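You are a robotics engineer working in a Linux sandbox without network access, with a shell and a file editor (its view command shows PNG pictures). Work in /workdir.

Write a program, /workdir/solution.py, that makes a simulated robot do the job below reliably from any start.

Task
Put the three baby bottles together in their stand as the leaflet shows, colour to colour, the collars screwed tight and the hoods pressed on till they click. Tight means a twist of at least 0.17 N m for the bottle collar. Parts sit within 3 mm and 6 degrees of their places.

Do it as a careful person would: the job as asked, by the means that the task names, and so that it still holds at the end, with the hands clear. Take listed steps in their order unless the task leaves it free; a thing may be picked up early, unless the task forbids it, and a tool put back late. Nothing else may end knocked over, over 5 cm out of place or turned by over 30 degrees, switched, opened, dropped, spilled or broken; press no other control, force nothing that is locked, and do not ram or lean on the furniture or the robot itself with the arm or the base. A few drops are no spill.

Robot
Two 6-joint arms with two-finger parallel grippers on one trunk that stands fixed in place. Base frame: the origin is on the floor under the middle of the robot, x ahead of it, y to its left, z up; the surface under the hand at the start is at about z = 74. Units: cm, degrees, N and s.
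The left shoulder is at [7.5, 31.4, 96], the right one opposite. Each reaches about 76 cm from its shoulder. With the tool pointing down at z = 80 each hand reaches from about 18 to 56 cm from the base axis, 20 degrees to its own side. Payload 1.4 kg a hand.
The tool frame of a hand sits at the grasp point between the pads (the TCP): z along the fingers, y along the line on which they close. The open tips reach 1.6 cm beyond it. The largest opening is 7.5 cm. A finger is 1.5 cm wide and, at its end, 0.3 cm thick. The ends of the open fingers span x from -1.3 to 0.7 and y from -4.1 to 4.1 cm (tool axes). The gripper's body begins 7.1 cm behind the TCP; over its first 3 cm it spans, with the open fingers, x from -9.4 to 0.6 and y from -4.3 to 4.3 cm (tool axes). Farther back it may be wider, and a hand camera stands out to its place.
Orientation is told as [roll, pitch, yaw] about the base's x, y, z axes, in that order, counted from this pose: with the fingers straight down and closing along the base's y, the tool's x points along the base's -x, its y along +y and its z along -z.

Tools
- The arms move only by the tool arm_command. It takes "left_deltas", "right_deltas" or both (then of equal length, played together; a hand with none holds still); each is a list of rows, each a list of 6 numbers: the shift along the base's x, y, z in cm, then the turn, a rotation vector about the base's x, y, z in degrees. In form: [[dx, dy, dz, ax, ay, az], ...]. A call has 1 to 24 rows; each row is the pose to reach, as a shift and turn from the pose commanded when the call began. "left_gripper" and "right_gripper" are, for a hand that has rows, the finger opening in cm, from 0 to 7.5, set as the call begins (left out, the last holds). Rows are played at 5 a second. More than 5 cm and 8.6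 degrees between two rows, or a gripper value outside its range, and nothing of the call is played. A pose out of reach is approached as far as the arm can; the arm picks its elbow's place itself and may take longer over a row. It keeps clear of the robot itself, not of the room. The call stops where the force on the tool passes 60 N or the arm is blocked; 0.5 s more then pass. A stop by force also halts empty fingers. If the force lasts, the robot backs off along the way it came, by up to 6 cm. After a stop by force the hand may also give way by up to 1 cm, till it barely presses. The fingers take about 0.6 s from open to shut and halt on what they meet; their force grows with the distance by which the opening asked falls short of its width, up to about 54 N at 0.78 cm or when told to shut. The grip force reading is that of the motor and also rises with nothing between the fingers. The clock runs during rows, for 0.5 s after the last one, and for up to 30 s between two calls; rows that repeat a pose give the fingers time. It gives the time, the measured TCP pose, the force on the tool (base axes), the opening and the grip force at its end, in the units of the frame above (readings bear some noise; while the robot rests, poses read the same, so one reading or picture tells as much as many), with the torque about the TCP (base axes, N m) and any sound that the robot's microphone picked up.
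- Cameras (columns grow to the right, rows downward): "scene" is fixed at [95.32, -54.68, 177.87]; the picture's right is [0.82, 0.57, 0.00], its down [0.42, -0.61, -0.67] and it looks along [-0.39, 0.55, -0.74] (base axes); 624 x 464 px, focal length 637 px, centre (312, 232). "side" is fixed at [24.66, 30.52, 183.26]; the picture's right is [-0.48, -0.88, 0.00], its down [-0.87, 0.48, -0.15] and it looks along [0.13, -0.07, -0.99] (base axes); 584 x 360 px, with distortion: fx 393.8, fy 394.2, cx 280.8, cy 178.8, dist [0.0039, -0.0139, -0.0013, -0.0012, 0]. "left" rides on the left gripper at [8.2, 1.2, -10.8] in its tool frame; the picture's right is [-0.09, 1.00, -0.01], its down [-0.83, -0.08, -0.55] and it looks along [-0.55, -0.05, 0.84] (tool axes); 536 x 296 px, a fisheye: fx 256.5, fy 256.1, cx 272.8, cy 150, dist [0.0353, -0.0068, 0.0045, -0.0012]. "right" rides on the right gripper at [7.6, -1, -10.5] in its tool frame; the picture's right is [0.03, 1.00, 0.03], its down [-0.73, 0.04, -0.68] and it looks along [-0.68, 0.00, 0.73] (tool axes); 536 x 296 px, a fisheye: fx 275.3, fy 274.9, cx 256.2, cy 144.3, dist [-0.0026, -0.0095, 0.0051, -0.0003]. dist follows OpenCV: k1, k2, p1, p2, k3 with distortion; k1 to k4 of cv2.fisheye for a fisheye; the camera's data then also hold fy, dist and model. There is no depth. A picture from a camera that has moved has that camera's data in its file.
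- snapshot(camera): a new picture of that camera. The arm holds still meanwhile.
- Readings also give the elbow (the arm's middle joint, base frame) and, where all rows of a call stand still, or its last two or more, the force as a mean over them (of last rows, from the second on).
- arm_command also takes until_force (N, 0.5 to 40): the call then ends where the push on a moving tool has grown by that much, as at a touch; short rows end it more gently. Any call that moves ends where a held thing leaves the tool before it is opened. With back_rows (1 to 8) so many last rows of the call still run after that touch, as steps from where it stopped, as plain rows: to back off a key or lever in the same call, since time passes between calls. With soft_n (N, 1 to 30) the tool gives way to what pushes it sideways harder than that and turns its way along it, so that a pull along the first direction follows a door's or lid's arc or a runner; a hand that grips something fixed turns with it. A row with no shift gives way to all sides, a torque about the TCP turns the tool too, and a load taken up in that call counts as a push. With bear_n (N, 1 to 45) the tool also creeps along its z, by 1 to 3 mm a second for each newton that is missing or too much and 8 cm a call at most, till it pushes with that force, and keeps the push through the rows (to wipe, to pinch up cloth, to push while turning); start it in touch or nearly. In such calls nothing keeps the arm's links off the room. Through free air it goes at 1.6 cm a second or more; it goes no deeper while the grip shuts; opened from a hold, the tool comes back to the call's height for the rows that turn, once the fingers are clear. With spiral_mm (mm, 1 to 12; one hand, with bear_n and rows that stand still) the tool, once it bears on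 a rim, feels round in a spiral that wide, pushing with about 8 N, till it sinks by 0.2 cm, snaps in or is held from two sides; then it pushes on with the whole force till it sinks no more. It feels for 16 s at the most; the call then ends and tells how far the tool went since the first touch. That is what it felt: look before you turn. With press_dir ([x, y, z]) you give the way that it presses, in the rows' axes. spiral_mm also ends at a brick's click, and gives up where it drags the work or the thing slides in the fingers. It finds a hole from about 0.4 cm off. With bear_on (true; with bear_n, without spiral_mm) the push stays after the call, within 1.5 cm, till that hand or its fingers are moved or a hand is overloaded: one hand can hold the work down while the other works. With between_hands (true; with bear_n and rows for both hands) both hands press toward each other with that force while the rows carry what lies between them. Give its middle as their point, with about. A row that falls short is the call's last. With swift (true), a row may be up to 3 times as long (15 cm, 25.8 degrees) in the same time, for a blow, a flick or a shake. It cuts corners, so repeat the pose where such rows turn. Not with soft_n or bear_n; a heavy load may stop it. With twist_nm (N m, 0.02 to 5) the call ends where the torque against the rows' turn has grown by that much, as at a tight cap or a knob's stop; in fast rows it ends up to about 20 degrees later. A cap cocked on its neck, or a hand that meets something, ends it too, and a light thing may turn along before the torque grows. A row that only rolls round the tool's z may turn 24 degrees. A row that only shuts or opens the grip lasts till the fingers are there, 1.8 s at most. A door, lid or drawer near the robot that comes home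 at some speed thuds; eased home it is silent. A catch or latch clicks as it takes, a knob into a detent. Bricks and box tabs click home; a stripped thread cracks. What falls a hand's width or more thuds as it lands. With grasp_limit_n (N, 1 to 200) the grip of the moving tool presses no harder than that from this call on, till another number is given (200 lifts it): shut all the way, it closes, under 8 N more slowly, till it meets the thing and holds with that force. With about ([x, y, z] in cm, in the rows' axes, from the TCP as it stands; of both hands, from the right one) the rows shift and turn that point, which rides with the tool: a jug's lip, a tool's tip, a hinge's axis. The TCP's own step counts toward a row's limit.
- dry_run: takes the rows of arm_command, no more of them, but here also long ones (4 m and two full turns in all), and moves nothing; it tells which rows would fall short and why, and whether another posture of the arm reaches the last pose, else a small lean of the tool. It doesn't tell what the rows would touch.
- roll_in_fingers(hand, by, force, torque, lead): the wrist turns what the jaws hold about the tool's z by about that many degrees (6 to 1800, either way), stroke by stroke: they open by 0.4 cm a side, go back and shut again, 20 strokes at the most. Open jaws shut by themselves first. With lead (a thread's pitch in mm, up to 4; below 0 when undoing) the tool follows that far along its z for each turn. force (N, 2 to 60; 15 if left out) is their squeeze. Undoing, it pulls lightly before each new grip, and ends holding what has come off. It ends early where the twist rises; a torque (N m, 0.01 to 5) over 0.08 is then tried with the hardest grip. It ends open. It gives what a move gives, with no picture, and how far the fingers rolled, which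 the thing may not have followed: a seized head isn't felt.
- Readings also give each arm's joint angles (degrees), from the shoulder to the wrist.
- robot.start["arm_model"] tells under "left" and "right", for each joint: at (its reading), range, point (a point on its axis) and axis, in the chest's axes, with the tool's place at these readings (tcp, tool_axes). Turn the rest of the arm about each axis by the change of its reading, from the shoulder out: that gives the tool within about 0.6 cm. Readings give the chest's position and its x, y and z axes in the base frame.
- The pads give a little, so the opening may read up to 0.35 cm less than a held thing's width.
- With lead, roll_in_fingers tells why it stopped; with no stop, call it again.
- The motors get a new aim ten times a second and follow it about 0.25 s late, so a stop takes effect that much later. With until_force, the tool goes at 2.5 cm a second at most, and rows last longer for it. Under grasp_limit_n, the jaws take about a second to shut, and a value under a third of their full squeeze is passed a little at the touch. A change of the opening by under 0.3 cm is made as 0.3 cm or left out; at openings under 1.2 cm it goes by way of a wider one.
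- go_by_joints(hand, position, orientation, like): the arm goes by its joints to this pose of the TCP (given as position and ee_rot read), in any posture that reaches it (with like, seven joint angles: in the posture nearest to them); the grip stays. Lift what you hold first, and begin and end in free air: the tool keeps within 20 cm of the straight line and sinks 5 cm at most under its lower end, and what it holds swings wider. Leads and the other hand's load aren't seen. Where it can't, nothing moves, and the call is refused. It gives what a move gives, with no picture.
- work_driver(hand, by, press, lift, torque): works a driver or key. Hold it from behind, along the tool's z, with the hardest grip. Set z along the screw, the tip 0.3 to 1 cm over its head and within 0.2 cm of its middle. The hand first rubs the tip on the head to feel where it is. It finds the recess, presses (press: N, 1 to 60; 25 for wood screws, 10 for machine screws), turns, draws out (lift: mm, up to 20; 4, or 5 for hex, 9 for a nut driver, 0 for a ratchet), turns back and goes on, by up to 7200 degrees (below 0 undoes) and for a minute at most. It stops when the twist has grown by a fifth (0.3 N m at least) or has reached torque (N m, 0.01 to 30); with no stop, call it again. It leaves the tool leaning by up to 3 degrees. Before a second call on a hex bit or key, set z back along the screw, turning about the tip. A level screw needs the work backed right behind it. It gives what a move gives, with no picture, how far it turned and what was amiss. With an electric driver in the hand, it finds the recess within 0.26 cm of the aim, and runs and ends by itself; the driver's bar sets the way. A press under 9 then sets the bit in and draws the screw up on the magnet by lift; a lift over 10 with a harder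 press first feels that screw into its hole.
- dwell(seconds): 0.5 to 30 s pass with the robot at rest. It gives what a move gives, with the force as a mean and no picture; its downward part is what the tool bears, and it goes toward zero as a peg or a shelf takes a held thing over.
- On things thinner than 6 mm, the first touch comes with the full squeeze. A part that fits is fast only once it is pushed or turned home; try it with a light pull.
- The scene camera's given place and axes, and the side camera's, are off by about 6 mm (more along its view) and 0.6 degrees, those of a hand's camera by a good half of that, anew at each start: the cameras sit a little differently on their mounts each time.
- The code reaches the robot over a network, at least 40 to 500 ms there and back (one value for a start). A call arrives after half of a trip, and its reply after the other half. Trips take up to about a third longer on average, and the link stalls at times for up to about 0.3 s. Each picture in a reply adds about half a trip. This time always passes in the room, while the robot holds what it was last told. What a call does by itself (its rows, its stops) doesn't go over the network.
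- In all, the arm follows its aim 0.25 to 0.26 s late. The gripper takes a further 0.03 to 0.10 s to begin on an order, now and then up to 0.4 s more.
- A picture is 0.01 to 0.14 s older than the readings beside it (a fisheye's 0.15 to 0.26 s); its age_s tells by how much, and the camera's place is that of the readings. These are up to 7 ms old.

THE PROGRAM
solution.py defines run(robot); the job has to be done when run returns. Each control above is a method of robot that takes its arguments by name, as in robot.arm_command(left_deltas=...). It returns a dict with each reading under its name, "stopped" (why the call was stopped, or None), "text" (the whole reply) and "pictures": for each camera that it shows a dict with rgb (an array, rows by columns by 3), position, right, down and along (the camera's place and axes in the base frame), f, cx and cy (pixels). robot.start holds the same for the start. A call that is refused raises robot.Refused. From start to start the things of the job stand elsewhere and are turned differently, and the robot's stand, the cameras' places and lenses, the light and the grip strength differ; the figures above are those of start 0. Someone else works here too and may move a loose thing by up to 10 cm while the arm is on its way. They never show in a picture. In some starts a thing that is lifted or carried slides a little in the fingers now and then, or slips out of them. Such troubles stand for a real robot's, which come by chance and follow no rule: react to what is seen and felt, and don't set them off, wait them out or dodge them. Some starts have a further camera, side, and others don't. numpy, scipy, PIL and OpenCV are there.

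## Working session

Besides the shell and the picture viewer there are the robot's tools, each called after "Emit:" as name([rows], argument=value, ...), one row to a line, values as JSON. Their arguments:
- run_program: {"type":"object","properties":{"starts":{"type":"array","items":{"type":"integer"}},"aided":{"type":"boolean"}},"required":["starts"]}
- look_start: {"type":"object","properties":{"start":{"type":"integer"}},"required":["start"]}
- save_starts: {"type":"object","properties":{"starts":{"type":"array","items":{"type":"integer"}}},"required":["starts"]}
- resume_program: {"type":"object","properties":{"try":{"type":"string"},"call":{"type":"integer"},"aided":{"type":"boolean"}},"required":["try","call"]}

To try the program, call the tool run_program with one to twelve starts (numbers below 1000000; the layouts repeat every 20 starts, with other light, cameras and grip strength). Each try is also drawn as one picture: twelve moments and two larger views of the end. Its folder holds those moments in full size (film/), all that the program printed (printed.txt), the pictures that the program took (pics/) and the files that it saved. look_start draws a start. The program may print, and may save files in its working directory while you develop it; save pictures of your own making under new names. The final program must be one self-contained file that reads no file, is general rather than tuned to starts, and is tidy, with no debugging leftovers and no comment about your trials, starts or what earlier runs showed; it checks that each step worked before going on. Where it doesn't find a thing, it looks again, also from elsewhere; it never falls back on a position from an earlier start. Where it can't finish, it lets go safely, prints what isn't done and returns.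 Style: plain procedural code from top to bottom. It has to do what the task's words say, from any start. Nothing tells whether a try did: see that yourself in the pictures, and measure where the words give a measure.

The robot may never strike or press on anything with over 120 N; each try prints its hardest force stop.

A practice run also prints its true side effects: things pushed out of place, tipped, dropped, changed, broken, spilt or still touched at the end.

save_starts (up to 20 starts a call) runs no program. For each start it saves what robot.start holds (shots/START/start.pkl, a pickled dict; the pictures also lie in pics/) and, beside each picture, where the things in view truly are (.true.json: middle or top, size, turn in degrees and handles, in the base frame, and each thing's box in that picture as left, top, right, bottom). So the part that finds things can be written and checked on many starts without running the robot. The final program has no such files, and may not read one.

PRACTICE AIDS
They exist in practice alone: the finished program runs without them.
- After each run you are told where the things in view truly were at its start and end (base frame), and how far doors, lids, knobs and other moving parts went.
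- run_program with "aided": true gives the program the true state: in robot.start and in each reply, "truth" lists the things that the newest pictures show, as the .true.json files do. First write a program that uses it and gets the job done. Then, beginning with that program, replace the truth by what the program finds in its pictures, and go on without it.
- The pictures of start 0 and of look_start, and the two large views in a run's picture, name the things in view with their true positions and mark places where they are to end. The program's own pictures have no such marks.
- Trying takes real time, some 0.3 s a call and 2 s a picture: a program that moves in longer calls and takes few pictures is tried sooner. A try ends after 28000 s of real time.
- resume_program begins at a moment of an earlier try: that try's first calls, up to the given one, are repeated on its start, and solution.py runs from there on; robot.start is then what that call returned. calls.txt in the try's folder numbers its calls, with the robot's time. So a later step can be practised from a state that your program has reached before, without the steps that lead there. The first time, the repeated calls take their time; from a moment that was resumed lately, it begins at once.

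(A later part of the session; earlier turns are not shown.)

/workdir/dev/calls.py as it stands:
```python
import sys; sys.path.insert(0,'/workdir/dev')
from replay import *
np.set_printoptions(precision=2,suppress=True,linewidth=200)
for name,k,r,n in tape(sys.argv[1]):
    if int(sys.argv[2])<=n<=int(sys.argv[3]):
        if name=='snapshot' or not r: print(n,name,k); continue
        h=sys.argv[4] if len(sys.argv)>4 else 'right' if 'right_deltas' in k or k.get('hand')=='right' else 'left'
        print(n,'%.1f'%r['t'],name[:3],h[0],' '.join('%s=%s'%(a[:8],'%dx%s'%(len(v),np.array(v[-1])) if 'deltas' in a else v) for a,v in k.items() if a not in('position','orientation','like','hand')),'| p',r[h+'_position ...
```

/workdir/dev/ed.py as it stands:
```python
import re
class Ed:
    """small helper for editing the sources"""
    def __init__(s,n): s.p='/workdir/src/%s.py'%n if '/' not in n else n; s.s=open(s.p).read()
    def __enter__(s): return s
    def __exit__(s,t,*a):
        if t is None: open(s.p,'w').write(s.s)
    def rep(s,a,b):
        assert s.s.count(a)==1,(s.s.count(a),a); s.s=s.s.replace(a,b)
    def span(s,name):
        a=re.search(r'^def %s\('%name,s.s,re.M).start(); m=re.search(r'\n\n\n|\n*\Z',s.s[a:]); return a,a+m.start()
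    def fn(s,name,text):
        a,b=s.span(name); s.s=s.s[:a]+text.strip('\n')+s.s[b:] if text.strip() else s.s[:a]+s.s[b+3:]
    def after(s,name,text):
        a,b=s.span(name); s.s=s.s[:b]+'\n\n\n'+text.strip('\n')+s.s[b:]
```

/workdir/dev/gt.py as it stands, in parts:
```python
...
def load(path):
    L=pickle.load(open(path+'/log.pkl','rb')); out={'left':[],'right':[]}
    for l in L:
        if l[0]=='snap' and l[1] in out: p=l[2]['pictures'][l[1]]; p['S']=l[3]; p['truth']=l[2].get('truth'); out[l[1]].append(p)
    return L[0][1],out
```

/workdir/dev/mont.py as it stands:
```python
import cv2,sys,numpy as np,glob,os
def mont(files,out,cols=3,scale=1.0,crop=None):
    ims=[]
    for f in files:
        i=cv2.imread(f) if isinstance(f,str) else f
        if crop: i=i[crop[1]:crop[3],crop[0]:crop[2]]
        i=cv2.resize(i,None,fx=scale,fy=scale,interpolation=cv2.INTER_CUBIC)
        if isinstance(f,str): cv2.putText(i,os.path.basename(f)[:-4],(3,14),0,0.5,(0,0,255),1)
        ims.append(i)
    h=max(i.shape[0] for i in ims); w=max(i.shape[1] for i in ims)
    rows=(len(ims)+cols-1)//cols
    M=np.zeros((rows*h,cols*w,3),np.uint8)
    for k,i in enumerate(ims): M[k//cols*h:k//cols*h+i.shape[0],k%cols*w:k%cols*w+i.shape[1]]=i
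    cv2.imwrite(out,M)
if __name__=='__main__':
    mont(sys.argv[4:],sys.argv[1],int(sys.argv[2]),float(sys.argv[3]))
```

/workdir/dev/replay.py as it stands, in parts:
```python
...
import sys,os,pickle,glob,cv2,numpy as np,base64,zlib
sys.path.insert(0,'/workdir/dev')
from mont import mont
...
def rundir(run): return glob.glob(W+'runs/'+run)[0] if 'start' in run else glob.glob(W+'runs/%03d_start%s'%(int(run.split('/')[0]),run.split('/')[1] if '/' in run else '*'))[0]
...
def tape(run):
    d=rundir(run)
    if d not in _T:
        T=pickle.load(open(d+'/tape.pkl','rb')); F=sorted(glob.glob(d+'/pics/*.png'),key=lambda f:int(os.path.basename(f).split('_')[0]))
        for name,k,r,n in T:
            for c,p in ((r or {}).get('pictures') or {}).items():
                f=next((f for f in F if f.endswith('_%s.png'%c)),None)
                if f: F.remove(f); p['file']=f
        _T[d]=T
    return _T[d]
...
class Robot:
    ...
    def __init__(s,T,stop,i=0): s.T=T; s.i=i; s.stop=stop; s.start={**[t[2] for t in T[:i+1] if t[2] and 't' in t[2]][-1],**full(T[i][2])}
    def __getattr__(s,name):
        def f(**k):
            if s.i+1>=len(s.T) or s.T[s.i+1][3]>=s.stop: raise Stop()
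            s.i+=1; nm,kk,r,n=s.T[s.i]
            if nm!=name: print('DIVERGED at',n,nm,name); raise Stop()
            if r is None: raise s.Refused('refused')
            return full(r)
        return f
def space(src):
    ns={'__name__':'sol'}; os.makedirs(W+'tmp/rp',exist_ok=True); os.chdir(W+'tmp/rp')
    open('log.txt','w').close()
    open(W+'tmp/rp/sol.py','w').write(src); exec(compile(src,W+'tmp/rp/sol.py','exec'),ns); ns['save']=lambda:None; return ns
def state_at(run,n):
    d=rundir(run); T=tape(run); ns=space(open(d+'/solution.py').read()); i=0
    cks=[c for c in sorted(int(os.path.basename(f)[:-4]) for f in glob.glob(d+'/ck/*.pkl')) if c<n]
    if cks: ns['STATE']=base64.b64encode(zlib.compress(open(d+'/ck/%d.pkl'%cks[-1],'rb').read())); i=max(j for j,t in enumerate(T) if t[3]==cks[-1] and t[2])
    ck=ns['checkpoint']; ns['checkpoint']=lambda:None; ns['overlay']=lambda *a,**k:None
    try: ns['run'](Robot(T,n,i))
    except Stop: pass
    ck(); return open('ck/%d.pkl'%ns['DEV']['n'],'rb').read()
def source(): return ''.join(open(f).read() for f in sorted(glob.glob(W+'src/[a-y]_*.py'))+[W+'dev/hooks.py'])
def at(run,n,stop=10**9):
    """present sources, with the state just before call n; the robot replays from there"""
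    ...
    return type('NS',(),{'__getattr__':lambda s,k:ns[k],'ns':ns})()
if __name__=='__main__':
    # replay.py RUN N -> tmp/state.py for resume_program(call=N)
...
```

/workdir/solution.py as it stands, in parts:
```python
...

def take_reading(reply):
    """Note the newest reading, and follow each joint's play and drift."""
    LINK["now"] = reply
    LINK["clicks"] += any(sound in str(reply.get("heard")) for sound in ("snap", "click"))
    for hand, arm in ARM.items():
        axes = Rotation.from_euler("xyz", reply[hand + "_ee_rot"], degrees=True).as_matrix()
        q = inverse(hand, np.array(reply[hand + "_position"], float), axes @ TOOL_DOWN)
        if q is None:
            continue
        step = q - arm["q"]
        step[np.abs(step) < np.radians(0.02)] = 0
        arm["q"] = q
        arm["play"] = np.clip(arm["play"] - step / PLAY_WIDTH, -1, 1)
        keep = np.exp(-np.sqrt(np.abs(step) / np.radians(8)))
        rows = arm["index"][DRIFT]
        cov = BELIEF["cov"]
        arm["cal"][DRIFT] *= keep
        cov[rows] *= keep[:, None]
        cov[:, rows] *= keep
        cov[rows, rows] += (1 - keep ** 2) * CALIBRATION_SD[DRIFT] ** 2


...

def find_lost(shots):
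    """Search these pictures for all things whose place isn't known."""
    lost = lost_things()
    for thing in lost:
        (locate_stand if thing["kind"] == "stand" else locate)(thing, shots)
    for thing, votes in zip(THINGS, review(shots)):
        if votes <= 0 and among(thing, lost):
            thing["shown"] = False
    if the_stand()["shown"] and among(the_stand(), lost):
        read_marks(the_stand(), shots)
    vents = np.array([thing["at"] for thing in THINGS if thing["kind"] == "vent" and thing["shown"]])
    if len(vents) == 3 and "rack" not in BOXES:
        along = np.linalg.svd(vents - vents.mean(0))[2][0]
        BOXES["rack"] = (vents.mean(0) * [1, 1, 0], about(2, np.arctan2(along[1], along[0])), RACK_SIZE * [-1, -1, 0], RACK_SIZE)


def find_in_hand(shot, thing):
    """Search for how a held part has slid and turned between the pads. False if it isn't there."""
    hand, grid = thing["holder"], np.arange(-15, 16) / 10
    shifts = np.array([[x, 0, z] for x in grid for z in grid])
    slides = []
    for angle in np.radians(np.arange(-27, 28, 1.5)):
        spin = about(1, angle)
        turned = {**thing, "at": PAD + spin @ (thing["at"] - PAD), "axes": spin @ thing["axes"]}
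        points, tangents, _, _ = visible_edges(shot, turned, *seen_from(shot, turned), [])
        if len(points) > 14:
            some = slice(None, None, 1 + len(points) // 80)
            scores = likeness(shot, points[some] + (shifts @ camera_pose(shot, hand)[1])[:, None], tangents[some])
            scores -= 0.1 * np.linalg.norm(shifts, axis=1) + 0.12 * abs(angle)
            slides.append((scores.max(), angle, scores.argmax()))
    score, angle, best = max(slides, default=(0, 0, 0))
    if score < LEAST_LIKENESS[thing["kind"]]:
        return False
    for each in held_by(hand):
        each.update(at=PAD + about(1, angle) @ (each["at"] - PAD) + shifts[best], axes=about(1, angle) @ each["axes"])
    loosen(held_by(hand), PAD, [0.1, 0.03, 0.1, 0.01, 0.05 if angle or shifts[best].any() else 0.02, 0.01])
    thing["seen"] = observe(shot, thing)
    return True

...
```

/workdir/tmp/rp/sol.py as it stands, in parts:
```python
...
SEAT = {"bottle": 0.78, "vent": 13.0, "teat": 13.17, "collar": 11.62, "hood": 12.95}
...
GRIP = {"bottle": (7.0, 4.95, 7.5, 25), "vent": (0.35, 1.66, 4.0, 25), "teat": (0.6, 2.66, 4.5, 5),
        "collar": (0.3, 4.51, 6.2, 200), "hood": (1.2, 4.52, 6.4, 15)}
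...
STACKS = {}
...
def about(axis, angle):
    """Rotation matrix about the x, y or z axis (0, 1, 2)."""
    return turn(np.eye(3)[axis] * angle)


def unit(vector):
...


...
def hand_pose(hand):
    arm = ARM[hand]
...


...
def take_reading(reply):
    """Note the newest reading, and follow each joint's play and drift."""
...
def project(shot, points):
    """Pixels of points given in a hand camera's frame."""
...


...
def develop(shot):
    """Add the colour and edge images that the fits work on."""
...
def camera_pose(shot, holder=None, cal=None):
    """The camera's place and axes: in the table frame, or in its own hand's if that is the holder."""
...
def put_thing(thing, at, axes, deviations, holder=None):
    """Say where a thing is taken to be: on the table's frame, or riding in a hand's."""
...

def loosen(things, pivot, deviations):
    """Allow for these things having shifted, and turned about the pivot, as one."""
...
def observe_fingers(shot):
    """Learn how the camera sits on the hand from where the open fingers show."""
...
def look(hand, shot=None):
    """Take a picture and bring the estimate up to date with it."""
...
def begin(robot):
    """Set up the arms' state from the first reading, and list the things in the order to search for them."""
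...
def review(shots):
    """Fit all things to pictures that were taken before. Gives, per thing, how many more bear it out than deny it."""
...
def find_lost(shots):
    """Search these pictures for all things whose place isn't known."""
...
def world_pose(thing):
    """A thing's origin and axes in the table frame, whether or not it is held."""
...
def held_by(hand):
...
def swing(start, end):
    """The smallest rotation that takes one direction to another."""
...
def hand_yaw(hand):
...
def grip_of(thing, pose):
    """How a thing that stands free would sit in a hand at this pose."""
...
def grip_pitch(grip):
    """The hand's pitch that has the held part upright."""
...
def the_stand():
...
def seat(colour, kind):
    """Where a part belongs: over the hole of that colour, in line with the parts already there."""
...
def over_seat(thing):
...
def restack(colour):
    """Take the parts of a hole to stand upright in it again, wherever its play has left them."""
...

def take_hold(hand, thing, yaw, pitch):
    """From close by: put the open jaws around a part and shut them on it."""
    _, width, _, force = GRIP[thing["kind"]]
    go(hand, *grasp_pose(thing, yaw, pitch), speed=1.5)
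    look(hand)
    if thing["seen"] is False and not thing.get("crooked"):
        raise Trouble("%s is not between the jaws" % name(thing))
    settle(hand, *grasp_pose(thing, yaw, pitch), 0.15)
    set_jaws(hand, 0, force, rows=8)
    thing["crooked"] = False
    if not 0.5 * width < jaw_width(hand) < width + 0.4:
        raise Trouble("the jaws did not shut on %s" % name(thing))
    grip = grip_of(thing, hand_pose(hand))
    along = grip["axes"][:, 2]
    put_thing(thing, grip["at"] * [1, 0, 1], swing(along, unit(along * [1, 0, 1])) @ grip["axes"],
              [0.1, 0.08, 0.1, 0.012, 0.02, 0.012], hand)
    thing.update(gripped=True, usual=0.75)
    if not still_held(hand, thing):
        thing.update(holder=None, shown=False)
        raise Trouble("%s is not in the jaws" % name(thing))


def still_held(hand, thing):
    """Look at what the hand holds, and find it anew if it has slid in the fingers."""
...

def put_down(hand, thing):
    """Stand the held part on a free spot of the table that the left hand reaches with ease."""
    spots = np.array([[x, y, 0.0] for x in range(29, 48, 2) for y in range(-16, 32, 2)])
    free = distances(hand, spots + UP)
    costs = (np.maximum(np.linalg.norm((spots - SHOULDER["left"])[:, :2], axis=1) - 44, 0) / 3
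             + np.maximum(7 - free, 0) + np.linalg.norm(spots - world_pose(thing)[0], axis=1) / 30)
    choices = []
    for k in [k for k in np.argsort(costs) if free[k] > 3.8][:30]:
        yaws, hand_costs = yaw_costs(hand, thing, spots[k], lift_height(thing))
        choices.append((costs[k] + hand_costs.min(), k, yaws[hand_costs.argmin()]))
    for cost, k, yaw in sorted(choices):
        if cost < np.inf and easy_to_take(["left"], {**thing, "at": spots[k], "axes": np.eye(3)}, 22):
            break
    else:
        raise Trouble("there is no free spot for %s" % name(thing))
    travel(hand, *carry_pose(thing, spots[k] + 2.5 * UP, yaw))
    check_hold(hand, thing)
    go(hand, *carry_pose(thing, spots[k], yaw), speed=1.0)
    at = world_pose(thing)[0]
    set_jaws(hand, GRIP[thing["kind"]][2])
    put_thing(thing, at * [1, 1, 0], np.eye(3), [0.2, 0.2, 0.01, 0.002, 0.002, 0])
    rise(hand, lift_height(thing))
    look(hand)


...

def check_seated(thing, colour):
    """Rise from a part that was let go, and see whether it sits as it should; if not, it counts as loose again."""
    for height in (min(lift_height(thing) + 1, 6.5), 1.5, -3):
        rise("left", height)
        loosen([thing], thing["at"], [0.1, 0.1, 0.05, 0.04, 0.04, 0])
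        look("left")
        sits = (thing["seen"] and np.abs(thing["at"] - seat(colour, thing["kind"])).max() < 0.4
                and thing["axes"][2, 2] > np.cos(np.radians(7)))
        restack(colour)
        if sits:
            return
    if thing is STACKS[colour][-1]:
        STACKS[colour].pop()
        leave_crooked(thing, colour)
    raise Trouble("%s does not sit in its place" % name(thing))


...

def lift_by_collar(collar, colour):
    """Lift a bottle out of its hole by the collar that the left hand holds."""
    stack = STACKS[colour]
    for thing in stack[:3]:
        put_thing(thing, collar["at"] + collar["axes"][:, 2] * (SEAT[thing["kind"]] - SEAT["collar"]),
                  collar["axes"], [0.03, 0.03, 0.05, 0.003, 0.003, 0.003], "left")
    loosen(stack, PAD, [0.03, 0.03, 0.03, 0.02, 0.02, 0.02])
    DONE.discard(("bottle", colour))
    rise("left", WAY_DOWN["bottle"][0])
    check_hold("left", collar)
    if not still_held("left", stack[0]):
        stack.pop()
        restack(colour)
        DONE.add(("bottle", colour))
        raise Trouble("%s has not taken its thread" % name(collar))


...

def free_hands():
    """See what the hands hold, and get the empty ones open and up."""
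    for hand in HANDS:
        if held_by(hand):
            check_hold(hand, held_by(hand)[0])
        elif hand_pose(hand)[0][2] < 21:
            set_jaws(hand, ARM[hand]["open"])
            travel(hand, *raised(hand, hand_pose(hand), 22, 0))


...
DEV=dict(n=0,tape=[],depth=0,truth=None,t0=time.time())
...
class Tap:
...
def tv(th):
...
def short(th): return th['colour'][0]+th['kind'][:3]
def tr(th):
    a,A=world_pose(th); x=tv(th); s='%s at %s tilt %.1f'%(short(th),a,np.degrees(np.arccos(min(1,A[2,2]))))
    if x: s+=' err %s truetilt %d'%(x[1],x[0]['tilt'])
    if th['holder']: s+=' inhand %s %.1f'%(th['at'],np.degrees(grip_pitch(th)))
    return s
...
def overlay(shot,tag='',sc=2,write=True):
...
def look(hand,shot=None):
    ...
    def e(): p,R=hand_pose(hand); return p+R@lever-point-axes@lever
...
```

```bash
cd /workdir && cat > dev/ov.py <<'EOF'
import sys; sys.path.insert(0,'/workdir/dev')
from replay import *
# ov.py [-c] RUN:N ... : overlays of those looks with the present sources -> tmp/m.jpg  (-c: crop about the fingers, larger)
ims=[]; crop='-c' in sys.argv
for a in sys.argv[1:]:
    if a=='-c': continue
    run,n=a.split(':'); n=int(n); s=at(run,n); h=[t for t in tape(run) if t[3]==n][0][1]['camera']
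    sc=3 if crop else 1.5; shot=s.look(h)
    im=s.overlay(shot,sc=sc,write=False)
    if crop:
        pl,ax=s.camera_pose(shot,h); u,v=(s.project(shot,(np.array([0,0,2.])-pl)@ax)*sc).astype(int); im=im[max(0,v-260):v+260,u-260:u+260].copy()
    cv2.putText(im,a,(3,14),0,.5,(0,0,255),1); ims.append(im)
mont(ims,'/workdir/tmp/m.jpg',3 if crop else 2)
EOF
python3 dev/ov.py -c 28/26:543 28/26:545 28/26:552 28/26:558 28/26:587 28/26:608
```

```text
(no output)
```

View /workdir/tmp/m.jpg

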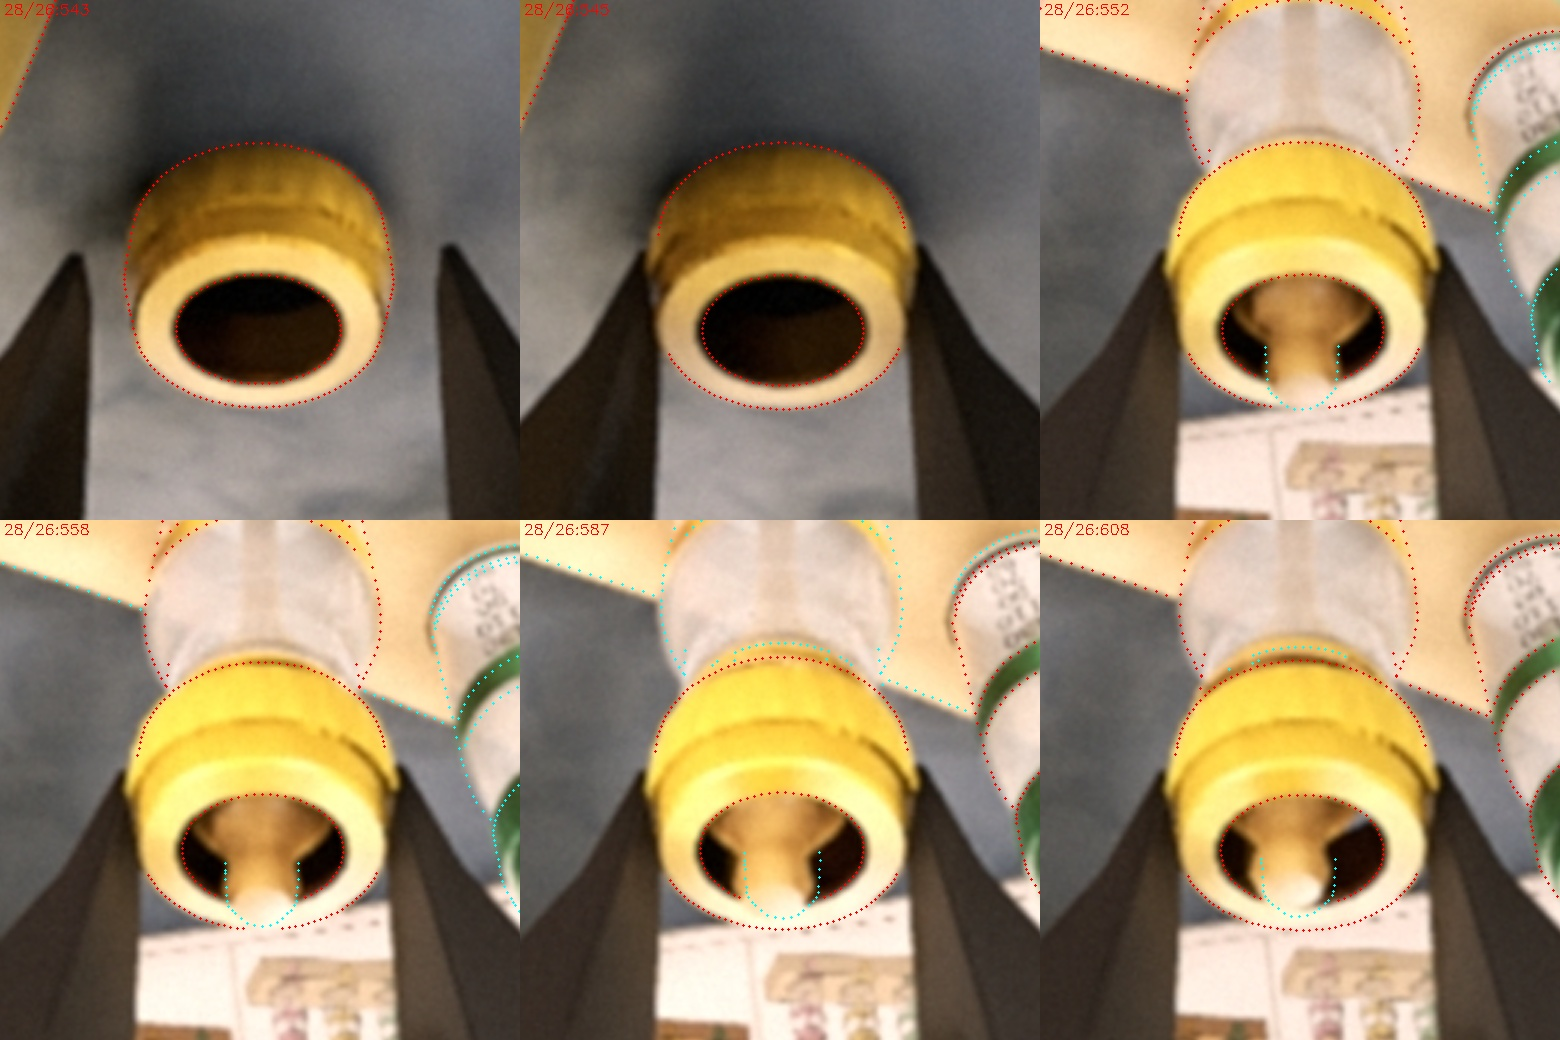

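```bash
cd /workdir && ls runs | grep "^02[3-9]" | tr '\n' ' '; echo; cat dev/run_truth.py; for r in 025 026 027; do d=$(ls -d runs/${r}_* | head -1); echo $d; grep -n "put_thing(\|loosen(" $d/solution.py | cut -c1-150 | wc -l; done; for d in runs/02[4-7]_*; do echo -n "${d##*/}:$(grep -c fit_part $d/log.txt) "; done
```

```text
023_start0 024_start0 024_start1 024_start2 025_start1 026_start0 026_start1 026_start2 027_start10 027_start11 027_start14 027_start2 027_start3 027_start4 027_start5 027_start6 027_start7 027_start9 028_start12 028_start13 028_start15 028_start16 028_start17 028_start18 028_start19 028_start22 028_start26 028_start28 
def recover_truth():
    for h in HANDS:
        if held_by(h) and jaw_width(h)>0.5:
            try: check_hold(h,held_by(h)[0]); return
            except Trouble:
                if held_by(h)[0]['kind']!='teat': raise
        for t in held_by(h): put_thing(t,world_pose(t)[0],np.eye(3),[.1]*6)
        set_jaws(h,7.5)
        if hand_pose(h)[0][2]<22:
            try: rise(h,5)
            except Trouble: pass
        park(h)
    LINK['robot'].snapshot(camera='scene')
    placed=[t for s in STACKS.values() for t in s]
    for kind in SEAT:
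        T=[t for t in DEV['truth'] if KIND.get(t['name'])==kind]; M=[t for t in THINGS if t['kind']==kind]
        if len(T)!=3: log('only',len(T),kind); continue
        for t,m in zip(T,M):
            if m['shown'] and not any(m is p for p in placed) and np.linalg.norm(m['at'][:2]-t['centre'][:2])>.5:
                log('MOVED',short(m),m['at'],'->',t['centre'],t['tilt'])
                if t['tilt']>10 or abs(t['centre'][2]-DEV['z0']-MID[kind]-(10.05 if kind=='vent' else 0))>.4:
                    log('FALLEN'); m['shown']=False; m['at']=np.array([200.,0,0]); DEV['skip']=DEV.get('skip',[])+[DEV['colour']]; continue
                put_thing(m,np.r_[t['centre'][:2],10.05 if kind=='vent' else 0],np.eye(3),[.1,.1,.01,.002,.002,0])
def run(robot):
  try:
    DEV['overlay']=False
    if 'STATE' in globals():
        import base64,zlib; restore(zlib.decompress(base64.b64decode(STATE)),robot)
    else:
        begin(Tap(robot)); DEV['z0']=[t for t in DEV['truth'] if t['name']=='bottle stand'][0]['foot_top_z'][0]; truth_things()
        for h in HANDS: observe_fingers(take_shot(h))
        for t in THINGS: t['shown']=t['kind'] in ('stand','hood','collar')
        for h in HANDS: park(OTHER[h]); travel(h,*high_pose(h,*SURVEY[h][4])); look(h)
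        for t in THINGS: t['shown']=True
        survey('left'); survey('right'); clear_behind_stand()
    for kind in SEAT:
        for colour in COLOURS:
            for k in range(3):
                try:
                    DEV['colour']=colour
                    if colour not in DEV.get('skip',[]) and not any(t['kind']==kind for t in STACKS[colour]): fit_part(kind,colour)
                    break
                except Trouble:
                    recover_truth()
            else: raise Trouble('gave up')
    park('left'); log('DONE real %.0f'%(time.time()-DEV['t0']))
  except Exception: log(traceback.format_exc()[-600:])
  finally: save()
runs/025_start1
13
runs/026_start0
15
runs/027_start10
16
024_start0:11 024_start1:10 024_start2:3 025_start1: 026_start0:15 026_start1:15 026_start2:6 027_start10:11 027_start11:18 027_start14:11 027_start2:10 027_start3:16 027_start4:16 027_start5:15 027_start6:9 027_start7:9 027_start9:17 grep: runs/025_start1/log.txt: No such file or directory
```

```bash
cd /workdir && mkdir -p tmp/ev && cat > dev/events.py <<'EOF'
"""events.py RUN/S...: record what the estimator was told in a run -> tmp/ev/RUN_S.pkl (for dev/shadow.py)"""
import sys; sys.path.insert(0,'/workdir/dev')
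from replay import *
for run in sys.argv[1:]:
    d=rundir(run); T=tape(run); ns=space(open(d+'/solution.py').read()); E=[]; ns['checkpoint']=lambda:None; ns['overlay']=lambda *a,**k:None; mute=[0]
    TH=ns['THINGS']; ix=lambda t:[k for k,x in enumerate(TH) if x is t][0]
    sl=lambda s:{k:s[k] for k in ('file','position','right','down','along','f','fy','cx','cy','dist','hand','q','torques','play','opening')}
    def wrap(nm,ev,quiet=False,post=None):
        if nm not in ns: return
        fn=ns[nm]
        def f(*a,**k):
            top=not mute[0]
            if top and ev: E.append((ns['DEV']['n'],*ev(sys._getframe(1).f_code.co_name,*a,**k)))
            mute[0]+=quiet
            try: r=fn(*a,**k)
            finally: mute[0]-=quiet
            if top and post: E.append((ns['DEV']['n'],*post(r,*a,**k)))
            return r
        ns[nm]=f
    def stack():
        f=sys._getframe(2); o=[]
        while f: o.append(f.f_code.co_name); f=f.f_back
        return [x for x in o if x!='f']
    wrap('take_reading',lambda c,r:('read',{k:v for k,v in r.items() if k not in('pictures','truth','text')}))
    wrap('observe_fingers',lambda c,s:('fingers',sl(s)))
    wrap('look',None,post=lambda s,*a,**k:('look',sl(s),[t['shown'] for t in TH],{c:[ix(t) for t in v] for c,v in ns['STACKS'].items()},stack(),ns['DEV']['truth'],[t['holder'] for t in TH],ns['the_stand']().get('holes'),ns['BOXES'].get('rack')))
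    wrap('put_thing',lambda c,t,at,ax,dev,holder=None:('put',c,ix(t),np.array(at,float),ax,dev,holder))
    wrap('loosen',lambda c,ts,p,dev:('loosen',c,[ix(t) for t in ts],np.array(p),dev))
    wrap('restack',lambda c,col:('restack',col,[(ix(t),t.get('turned')) for t in ns['STACKS'][col]]),True)
    wrap('find_in_hand',None,True)
    wrap('review',lambda c,S:('review',[sl(s) for s in S]),True)
    wrap('find_lost',None,True,post=lambda r,S:('found',[sl(s) for s in S],[(t['shown'],t['at'],t['axes']) for t in TH]))
    R=Robot(T,10**9)
    try: ns['run'](R)
    except Stop: pass
    pickle.dump((T[0][2],[(t['kind'],t['colour']) for t in TH],E),open(W+'tmp/ev/%s.pkl'%run.replace('/','_'),'wb')); print(run,len(E),E[-1][0],T[-1][3])
EOF
(python3 dev/events.py 28/12 28/13 28/15 28/16 28/18 28/26 28/28 27/2 > tmp/e1.txt 2>&1 &  python3 dev/events.py 27/3 27/4 27/5 27/6 27/7 27/9 27/10 27/11 27/14 > tmp/e2.txt 2>&1; wait); cat tmp/e1.txt tmp/e2.txt
```

```text
28/12 675 886 886
28/13 987 919 919
28/15 886 790 790
28/16 960 890 890
28/18 565 606 606
28/26 743 709 709
28/28 1178 1163 1163
27/2 1 0 262
27/3 1 0 649
27/4 1 0 775
27/5 1 0 859
27/6 1 0 227
27/7 1 0 257
27/9 1 0 765
27/10 1 0 257
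27/11 1 0 867
27/14 1 0 322
```

```bash
cd /workdir && python3 dev/events.py 27/2; cat tmp/rp/log.txt | tail; grep -n "def take_shot" -A22 runs/027_start2/solution.py
```

```text
27/2 1 0 262
[0 0] *ev(sys._getframe(1).f_code.co_name,*a,**k)))
                                             ~~^^^^^^^^^^^^^^^^^^^^^^^^^^^^^^^^^^^^^^^^
  File "/workdir/dev/events.py", line 27, in <lambda>
    wrap('put_thing',lambda c,t,at,ax,dev,holder=None:('put',c,ix(t),np.array(at,float),ax,dev,holder))
                                                               ~~^^^
  File "/workdir/dev/events.py", line 6, in <lambda>
    TH=ns['THINGS']; ix=lambda t:[k for k,x in enumerate(TH) if x is t][0]
                                 ~~~~~~~~~~~~~~~~~~~~~~~~~~~~~~~~~~~~~~^^^
IndexError: list index out of range

439:def take_shot(hand):
440-    """A picture of a hand's camera, with the arm's state when it was taken."""
441-    arm = ARM[hand]
442-    shot = dict(LINK["robot"].snapshot(camera=hand)["pictures"][hand])
443-    place, axes = picture_pose(shot)
444-    tool = axes @ arm["mount"][1].T
445-    q = inverse(hand, place - tool @ arm["mount"][0], tool)
446-    q = arm["q"] if q is None else q
447-    shot.update(hand=hand, q=q, torques=weight_torques(hand, q), play=arm["play"].copy(),
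448-                opening=jaw_width(hand))
449-    return develop(shot)
450-
451-
452-def develop(shot):
453-    """Add the colour and edge images that the fits work on."""
454-    lab = cv2.cvtColor(shot["rgb"].astype(np.float32) / 255, cv2.COLOR_RGB2Lab)
455-    smooth = cv2.GaussianBlur(lab * np.float32([0.8, 1, 1]), (0, 0), 0.7)
456-    gx = cv2.Scharr(smooth, cv2.CV_32F, 1, 0) / 32
457-    gy = cv2.Scharr(smooth, cv2.CV_32F, 0, 1) / 32
458-    xx, yy, xy = (gx * gx).sum(2), (gy * gy).sum(2), (gx * gy).sum(2)
459-    grain = cv2.GaussianBlur(np.dstack([xx - yy, 2 * xy]) / (xx + yy + 4)[..., None], (0, 0), 0.8)
460-    shot.update(lab=lab, smooth=smooth, grain=grain, free=free_view(shot))
461-    return shot
```

```bash
cd /workdir && rm tmp/ev/27_*; python3 - <<'EOF'
import sys; sys.path.insert(0,'dev')
from ed import Ed
with Ed('g_work') as e:
    e.rep('''    grip = grip_of(thing, hand_pose(hand))
    along = grip["axes"][:, 2]
    put_thing(thing, grip["at"] * [1, 0, 1], swing(along, unit(along * [1, 0, 1])) @ grip["axes"],
              [0.1, 0.08, 0.1, 0.012, 0.02, 0.012], hand)
    thing.update(gripped=True, usual=0.75)
''','''    note_grip(hand, thing)
''')
    e.after('restack','''
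def note_grip(hand, thing):
    """From now on a part rides with the hand, whose jaws have centred it."""
    grip = grip_of(thing, hand_pose(hand))
    along = grip["axes"][:, 2]
    put_thing(thing, grip["at"] * [1, 0, 1], swing(along, unit(along * [1, 0, 1])) @ grip["axes"],
              [0.1, 0.08, 0.1, 0.012, 0.02, 0.012], hand)
    thing.update(gripped=True, usual=0.75)
''')
EOF
cat > dev/shadow.py <<'EOF'
"""shadow.py [-v] [-p patch.py] [28_26 ...]: run the present estimator over recorded events; errors of held part against its target"""
import sys; sys.path.insert(0,'/workdir/dev')
from replay import *
import multiprocessing as mp
cv2.setNumThreads(1)
def play(name,patch='',stop=10**9,hook=None):
    start,kinds,E=pickle.load(open(W+'tmp/ev/%s.pkl'%name,'rb')); ns={'__name__':'sol'}; exec(compile(source()+patch,'sol','exec'),ns); notes=[]
    ns['log']=lambda *a:notes.append((ns['DEV']['n'],*a)) if a[0] in('SLID','refit') else None
    g=type('NS',(),{'__getattr__':lambda s,k:ns[k],'ns':ns})(); g.begin(type('R',(),{'start':start})()); TH=g.THINGS
    TH[:]=[[t for t in TH if (t['kind'],t['colour'])==kc][kinds[:i].count(kc)] for i,kc in enumerate(kinds)]
    z0=g.DEV['z0']=[t['foot_top_z'][0] for t in start['truth'] if t['name']=='bottle stand'][0]; cache={}; out=[]
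    def dev(s):
        if s['file'] not in cache:
            if len(cache)>40: cache.pop(next(iter(cache)))
            cache[s['file']]=g.develop(dict(s,rgb=np.ascontiguousarray(cv2.imread(s['file'])[...,::-1])))
        return cache[s['file']]
    for n,ev,*a in E:
        g.DEV['n']=n
        if n>stop: break
        if ev=='read': g.take_reading(a[0])
        elif ev=='fingers': g.observe_fingers(dev(a[0]))
        elif ev=='review': g.review([dev(s) for s in a[0]])
        elif ev=='found':
            S=[dev(s) for s in a[0]]
            for t,(sh,at,ax) in zip(TH,a[1]):
                if sh and not t['holder'] and np.linalg.norm(t['at']-at)>2.5: t['shown']=False
            if not any(t['shown'] for t in TH):
                g.find_lost(S); te=[t for t in TH if t['kind']=='teat']
                for k,(sh,at,ax) in enumerate(a[1]):
                    if TH[k]['kind']=='teat': j=min(range(len(te)),key=lambda j:np.linalg.norm(te[j]['at']-at)); TH[k]=te.pop(j)
            else: g.find_lost(S)
        elif ev=='restack':
            g.STACKS[a[0]]=[TH[k] for k,_ in a[1]]
            for k,tu in a[1]:
                if tu is not None: TH[k]['turned']=tu
            g.restack(a[0])
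        elif ev=='loosen': g.loosen([TH[k] for k in a[1]],a[2] if TH[a[1][0]]['holder'] else TH[a[1][0]]['at'],a[3])
        elif ev=='put':
            c,k,at,ax,dv,h=a; t=TH[k]
            if c in('take_hold','note_grip'): g.note_grip(h,t)
            elif c=='put_down': g.put_thing(t,g.world_pose(t)[0]*[1,1,0],ax,dv)
            elif c=='lift_by_collar': co=[x for x in g.held_by('left') if x['kind']=='collar'][0]; g.put_thing(t,co['at']+co['axes'][:,2]*(g.SEAT[t['kind']]-g.SEAT['collar']),co['axes'],dv,'left')
            else: g.put_thing(t,at,ax,dv,h)
        elif ev=='look':
            s,shown,stacks,stk,truth,holders,holes,rack=a; s=dev(s); h=s['hand']; g.DEV['truth']=truth
            for t,x,y in zip(TH,shown,holders): t['shown']=x; t['holder']=y
            for c in stacks: g.STACKS[c]=[TH[k] for k in stacks[c]]
            H=g.held_by(h); ns['take_shot']=lambda h:s
            if H and 'still_held' in stk:
                t=H[0] if len(H)==1 or 'lift_by_collar' in stk and 'check_hold' in stk else [x for x in H if x['kind']=='bottle'][0]
                if not g.still_held(h,t): notes.append((n,'GONE',g.short(t)))
                v=g.tv(t)
                if v:
                    o=dict(run=name,n=n,kind=t['kind'] if len(H)==1 else 'stack',stage=[x for x in stk if x in('take_hold','pick','lower','put_down','tighten','lift_by_collar','free_hands','work')][0],match=t['match'],ez=v[1][2],tilt=np.degrees(np.arccos(min(1,g.world_pose(t)[1][2,2]))),tt=v[0]['tilt'],w=s['opening'],pitch=np.degrees(g.grip_pitch(t)),sq=t.get('squash',1))
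                    if o['stage']=='lower':
                        c=min(g.COLOURS,key=lambda c:np.linalg.norm((g.world_pose(t)[0]-g.seat(c,'bottle'))[:2])); o['h']=g.over_seat(t)
                        B=[x for x in g.STACKS[c] if not x['holder'] and t['kind'] not in('bottle',x['kind'])]; B=B[1:] if t['kind']=='collar' else B[-1:] or [g.the_stand()]
                        es=[g.tv(x)[1] for x in B if g.tv(x)]
                        if es: o['e']=(v[1]-np.mean(es,0))@g.about(2,g.hand_yaw(h))
                    out.append(o)
            else:
                g.look(h)
                if 'take_hold' in stk or 'check_seated' in stk:
                    p=g.hand_pose(h)[0]; t=min((x for x in TH if x['kind']!='stand' and x['shown']),key=lambda x:np.linalg.norm((x['at']+[0,0,g.GRIP[x['kind']][0]+1.6]-p)*[1,1,.3])); v=g.tv(t)
                    if v: out.append(dict(run=name,n=n,kind=t['kind'],stage='free',match=t['match'],ez=v[1][2]))
            if hook: hook(g,n,s,stk)
    return (out,notes) if stop==10**9 else (g,s)
if __name__=='__main__':
    A=sys.argv[1:]; patch=''
    if '-p' in A: k=A.index('-p'); patch='\n'+(open(A[k+1]).read() if A[k+1].endswith('.py') else A[k+1]); del A[k:k+2]
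    names=[a for a in A if a[0]!='-'] or [os.path.basename(f)[:-4] for f in sorted(glob.glob(W+'tmp/ev/*.pkl'))]
    R=mp.Pool(2).starmap(play,[(n,patch) for n in names],1); O=[o for r in R for o in r[0]]; pickle.dump(O,open(W+'tmp/shadow.pkl','wb')); np.set_printoptions(precision=2,suppress=True)
    for k in ('bottle','vent','teat','collar','hood','stack'):
        L=[o for o in O if o['kind']==k and 'e' in o and o['h']<(4 if k in('bottle','stack') else 3)]; e=np.array([o['e'] for o in L]); m=[o['match'] for o in O if o['kind']==k and o['stage']!='free']; f=[o['match'] for o in O if o['kind']==k and o['stage']=='free'] or [0]
        print('%-6s n%3d mean'%(k,len(L)),e.mean(0),'rms',np.sqrt((e**2).mean(0)),'tilt %.1f'%np.sqrt(np.mean([(o['tilt']-o['tt'])**2 for o in L])),'match',np.percentile(m,[2,10,50]),'free',np.percentile(f,[2,10,50]),*['%s:%d(%.2f)'%(o['run'],o['n'],np.hypot(*o['e'][:2])) for o in sorted(L,key=lambda o:-np.hypot(*o['e'][:2]))[:3]])
    for n,r in zip(names,R):
        for x in r[1]:
            if x[1]!='refit' or '-v' in A: print(n,*[str(y)[:46] for y in x])
EOF
export OMP_NUM_THREADS=1 OPENBLAS_NUM_THREADS=1; time python3 dev/shadow.py
```

```text
bottle n 78 mean [-0.03  0.01 -0.02] rms [0.08 0.07 0.07] tilt 0.3 match [0.65 0.68 0.84] free [0.68 0.76 0.85] 28_15:55(0.28) 28_13:116(0.25) 28_28:1024(0.24)
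vent   n 64 mean [-0.13 -0.02  0.18] rms [0.2  0.07 0.21] tilt 1.6 match [0.65 0.71 0.83] free [0.   0.71 0.87] 28_12:202(0.66) 28_18:181(0.42) 28_28:400(0.40)
teat   n 56 mean [ 0.02  0.01 -0.03] rms [0.18 0.08 0.16] tilt 2.3 match [0.52 0.71 0.84] free [0.49 0.67 0.85] 28_15:259(0.48) 28_15:263(0.46) 28_12:286(0.36)
collar n 42 mean [ 0.03 -0.01  0.05] rms [0.14 0.07 0.15] tilt 0.6 match [0.62 0.67 0.86] free [0.77 0.84 0.93] 28_26:603(0.32) 28_26:552(0.27) 28_26:580(0.25)
hood   n 24 mean [-0.   -0.   -0.04] rms [0.05 0.06 0.08] tilt 1.2 match [0.8  0.86 0.92] free [0.78 0.88 0.95] 28_28:1152(0.15) 28_13:819(0.11) 28_16:841(0.11)
stack  n 49 mean [-0.04 -0.01  0.03] rms [0.12 0.1  0.1 ] tilt 0.4 match [0.71 0.76 0.89] free [0. 0. 0.] 28_13:395(0.41) 28_15:427(0.28) 28_13:402(0.26)
28_12 157 SLID False 0.64->0.64 [0. 0. 0.] 0.0 yven at [46.25 20.22 14.52] tilt 0.9 err [-1.2
28_12 157 GONE yven
28_12 167 SLID True 0.00->0.81 [ 0.09  0.03 -0.37] -4.7 yven at [46.13 20.22 13.29] tilt 4.3 err [-1. 
28_12 202 SLID True 0.54->0.55 [ 0.01 -0.02 -0.12] -11.1 pven at [40.71 13.71 13.67] tilt 11.1 err [-0.
28_12 214 SLID True 0.59->0.89 [ 0.25 -0.02 -0.26] -0.4 ttea at [30.01 -8.38  4.23] tilt 0.5 err [-1.4
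28_12 251 SLID True 0.60->0.91 [ 0.27  0.06 -0.22] 0.0 ttea at [50.54  1.01  3.87] tilt 2.4 err [-1.3
28_12 283 SLID True 0.75->0.86 [ 0.17 -0.   -0.18] 2.3 ttea at [40.62 13.98 16.07] tilt 3.3 err [-1.4
28_12 314 SLID False 0.39->0.39 [0. 0. 0.] 0.0 ttea at [40.65 13.76 13.39] tilt 0.1 err [-7.0
28_12 314 GONE ttea
28_13 244 SLID True 0.16->0.96 [ 0.19 -0.    0.3 ] -1.5 ttea at [43.02 -1.42  3.8 ] tilt 0.8 err [-0.8
28_13 270 SLID True 0.50->0.96 [ 0.2   0.02 -0.08] 1.7 ttea at [56.85 -1.72  3.49] tilt 2.5 err [-0.7
28_13 901 SLID True 0.85->0.90 [ 0.02 -0.01  0.09] 2.8 phoo at [48.3  13.17 18.38] tilt 3.2 err [-0.5
28_15 253 SLID True 0.58->0.56 [0.   0.01 0.12] 3.9 ttea at [ 33.02 -15.54  -0.28] tilt 6.5 err [ 
28_15 295 SLID True 0.65->0.76 [-0.05 -0.    0.1 ] 1.9 ttea at [29.19 -8.19 -0.17] tilt 2.5 err [ 0.8
28_15 297 SLID True 0.45->0.88 [ 0.23 -0.   -0.21] -0.0 ttea at [28.94 -7.78  4.06] tilt 2.6 err [ 0.7
28_16 246 SLID True 0.72->0.78 [ 0.08  0.02 -0.14] -0.7 yven at [47.85 57.07 19.25] tilt 0.6 err [-0.4
28_16 270 SLID True 0.73->0.79 [ 0.1   0.01 -0.14] -0.6 pven at [47.27 63.42 19.49] tilt 0.7 err [-0.3
28_16 301 SLID True 0.87->0.95 [ 0.04 -0.01  0.02] 2.7 ttea at [49.   31.41 16.53] tilt 3.0 err [-0. 
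28_16 322 SLID True 0.74->0.82 [ 0.18  0.02 -0.11] 5.4 ttea at [46.11 23.76 16.52] tilt 5.2 err [-0.0
28_18 175 SLID True 0.74->0.81 [-0.03  0.01 -0.11] 3.1 yven at [42.59 27.01 22.49] tilt 3.6 err [-0.6
28_18 226 SLID True 0.71->0.91 [ 0.13  0.03 -0.08] 1.1 ttea at [41.49 35.2  16.44] tilt 1.5 err [-0.0
28_18 253 SLID True 0.16->0.68 [-0.07 -0.    0.43] 0.1 ttea at [43.1  27.18 15.68] tilt 0.5 err [ 0.2
28_18 385 SLID False 0.84->0.84 [0. 0. 0.] 0.0 gcol at [41.67 35.   15.52] tilt 1.2 err [0.09
28_18 385 GONE gcol
28_26 172 SLID True 0.75->0.79 [ 0.07  0.01 -0.13] -1.6 gven at [54.04 52.37 19.11] tilt 1.2 err [ 0.2
28_26 292 SLID True 0.55->0.75 [ 0.2   0.   -0.15] 4.6 ttea at [47.75 20.93 15.84] tilt 5.6 err [ 0.2
28_26 300 SLID True 0.56->0.72 [ 0.01 -0.01  0.04] 2.7 ttea at [48.02 21.   14.57] tilt 2.3 err [ 0.3
28_26 580 SLID True 0.59->0.70 [ 0.16 -0.   -0.17] 0.4 ycol at [47.81 21.11 13.72] tilt 0.4 err [ 0.1
28_28 479 SLID True 0.58->0.84 [ 0.31  0.   -0.24] 2.8 ttea at [48.11 22.47 15.76] tilt 4.1 err [-0.2
28_28 798 SLID True 0.76->0.90 [-0.15 -0.01  0.05] -0.8 ybot at [48.5  23.07  3.97] tilt 4.5 err [-0.2
real	3m27.359s
user	6m18.620s
sys	0m1.001s
```

```bash
cd /workdir && export OMP_NUM_THREADS=1 && sed -i 's/sc=3 if crop else 1.5/sc=4 if crop else 1.5/; s/im=im\[max(0,v-260):v+260,u-260:u+260\]/im=im[max(0,v-200):v+200,u-190:u+190]/; s/3 if crop else 2)/4 if crop else 2)/' dev/ov.py && python3 dev/ov.py -c 28/12:210 28/12:212 28/12:214 28/12:283 28/28:479 28/26:292 28/15:259 28/13:270 28/18:181 28/28:400 28/16:246 28/26:172; python3 dev/calls.py 28/12 209 216
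```

```text
209 snapshot {'camera': 'left'}
210 258.9 arm l left_del=1x[-0.34  0.27 -0.   -0.24  1.01  0.73] | p [30.65, -9.76, 76.52] F [1.9, -1.6, 0.3] M [0.06, 0.01, -0.01] w 4.52 g 0.1  
211 261.1 arm l left_del=8x[0.03 0.05 0.11 0.14 0.08 0.01] grasp_li=5 left_gri=0.0 | p [30.69, -9.77, 76.5] F [-0.2, 2.4, 0.3] M [-0.01, 0.0, -0.01] w 2.38 g 2.8  
212 snapshot {'camera': 'left'}
213 263.0 arm l left_del=3x[ 0.67  0.02  5.49 -0.65 -0.74 -0.04] | p [30.94, -9.52, 80.7] F [1.2, -2.3, -1.6] M [-0.05, 0.0, -0.01] w 2.11 g 8.4  
214 snapshot {'camera': 'left'}
215 268.0 arm l left_del=18x[22.11 37.03 10.57  2.07  0.69 54.63] | p [53.16, 27.33, 91.98] F [7.7, -0.3, 1.2] M [0.0, 0.09, 0.02] w 2.11 g 8.1  
216 snapshot {'camera': 'left'}Traceback (most recent call last):
  File "/workdir/dev/ov.py", line 7, in <module>
    run,n=a.split(':'); n=int(n); s=at(run,n); h=[t for t in tape(run) if t[3]==n][0][1]['camera']
                                                 ~~~~~~~~~~~~~~~~~~~~~~~~~~~~~~~~~~~~~~~^^^^^^^^^^
KeyError: 'camera'
```

View /workdir/tmp/m.jpg

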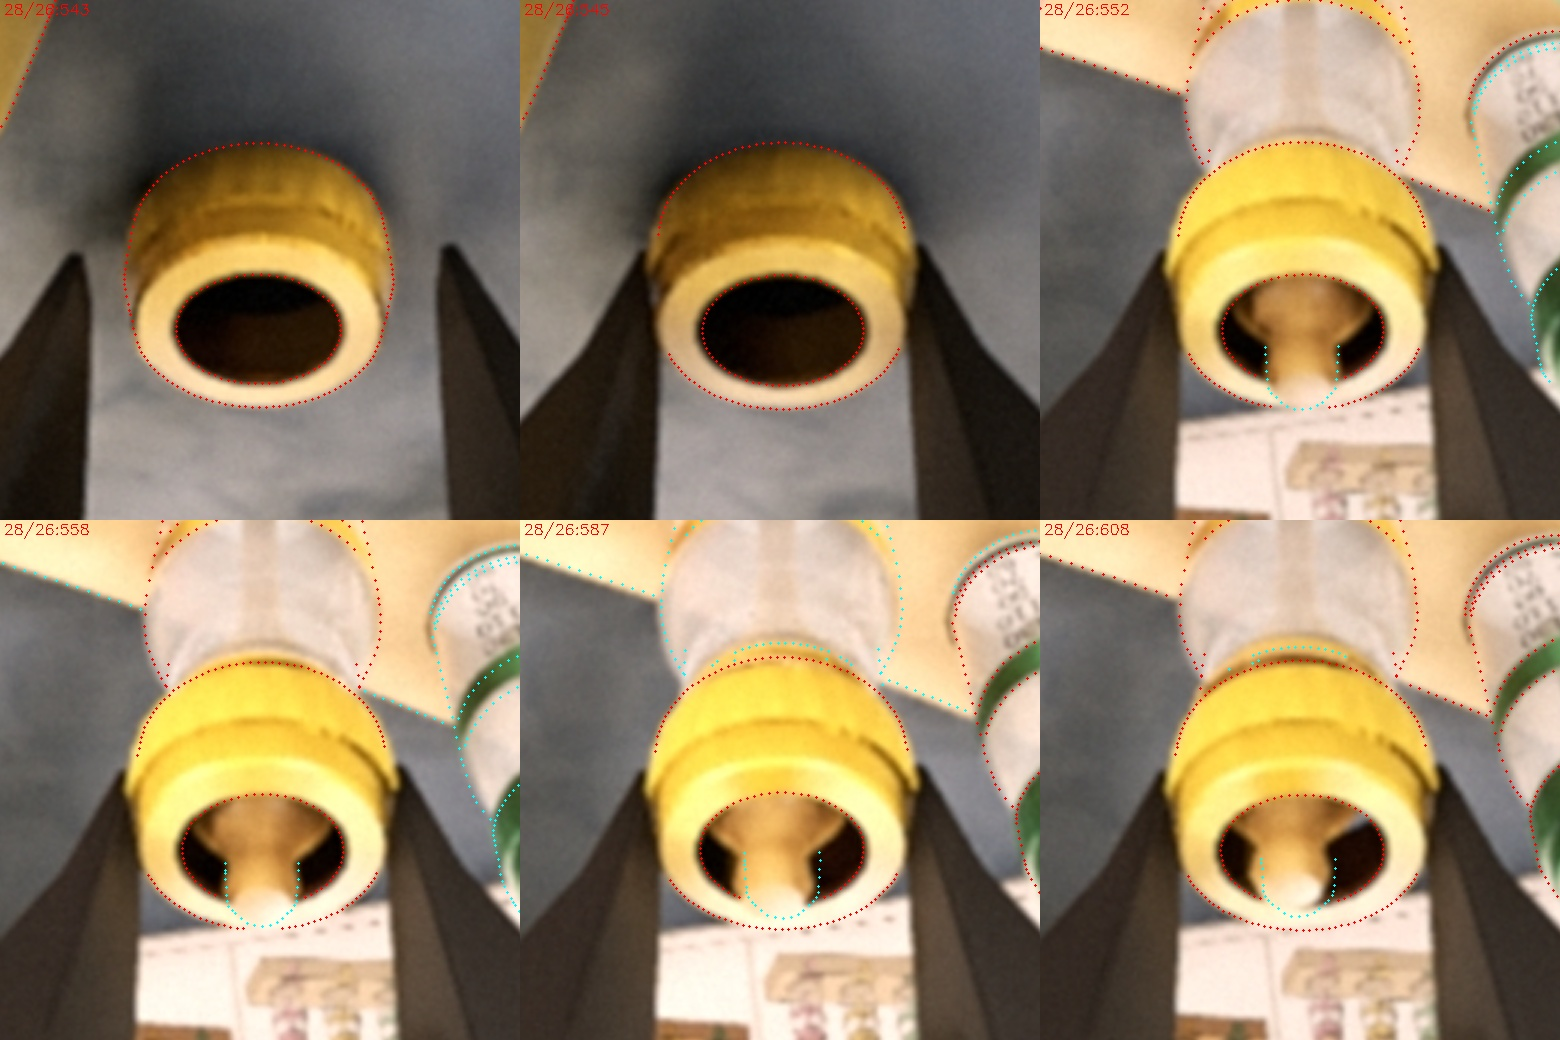

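```bash
cd /workdir && export OMP_NUM_THREADS=1 && python3 dev/ov.py -c 28/12:212 28/12:214 28/12:283 28/28:479 28/26:292 28/15:259 28/18:181 28/28:400 && echo ok
```

```text
ok
```

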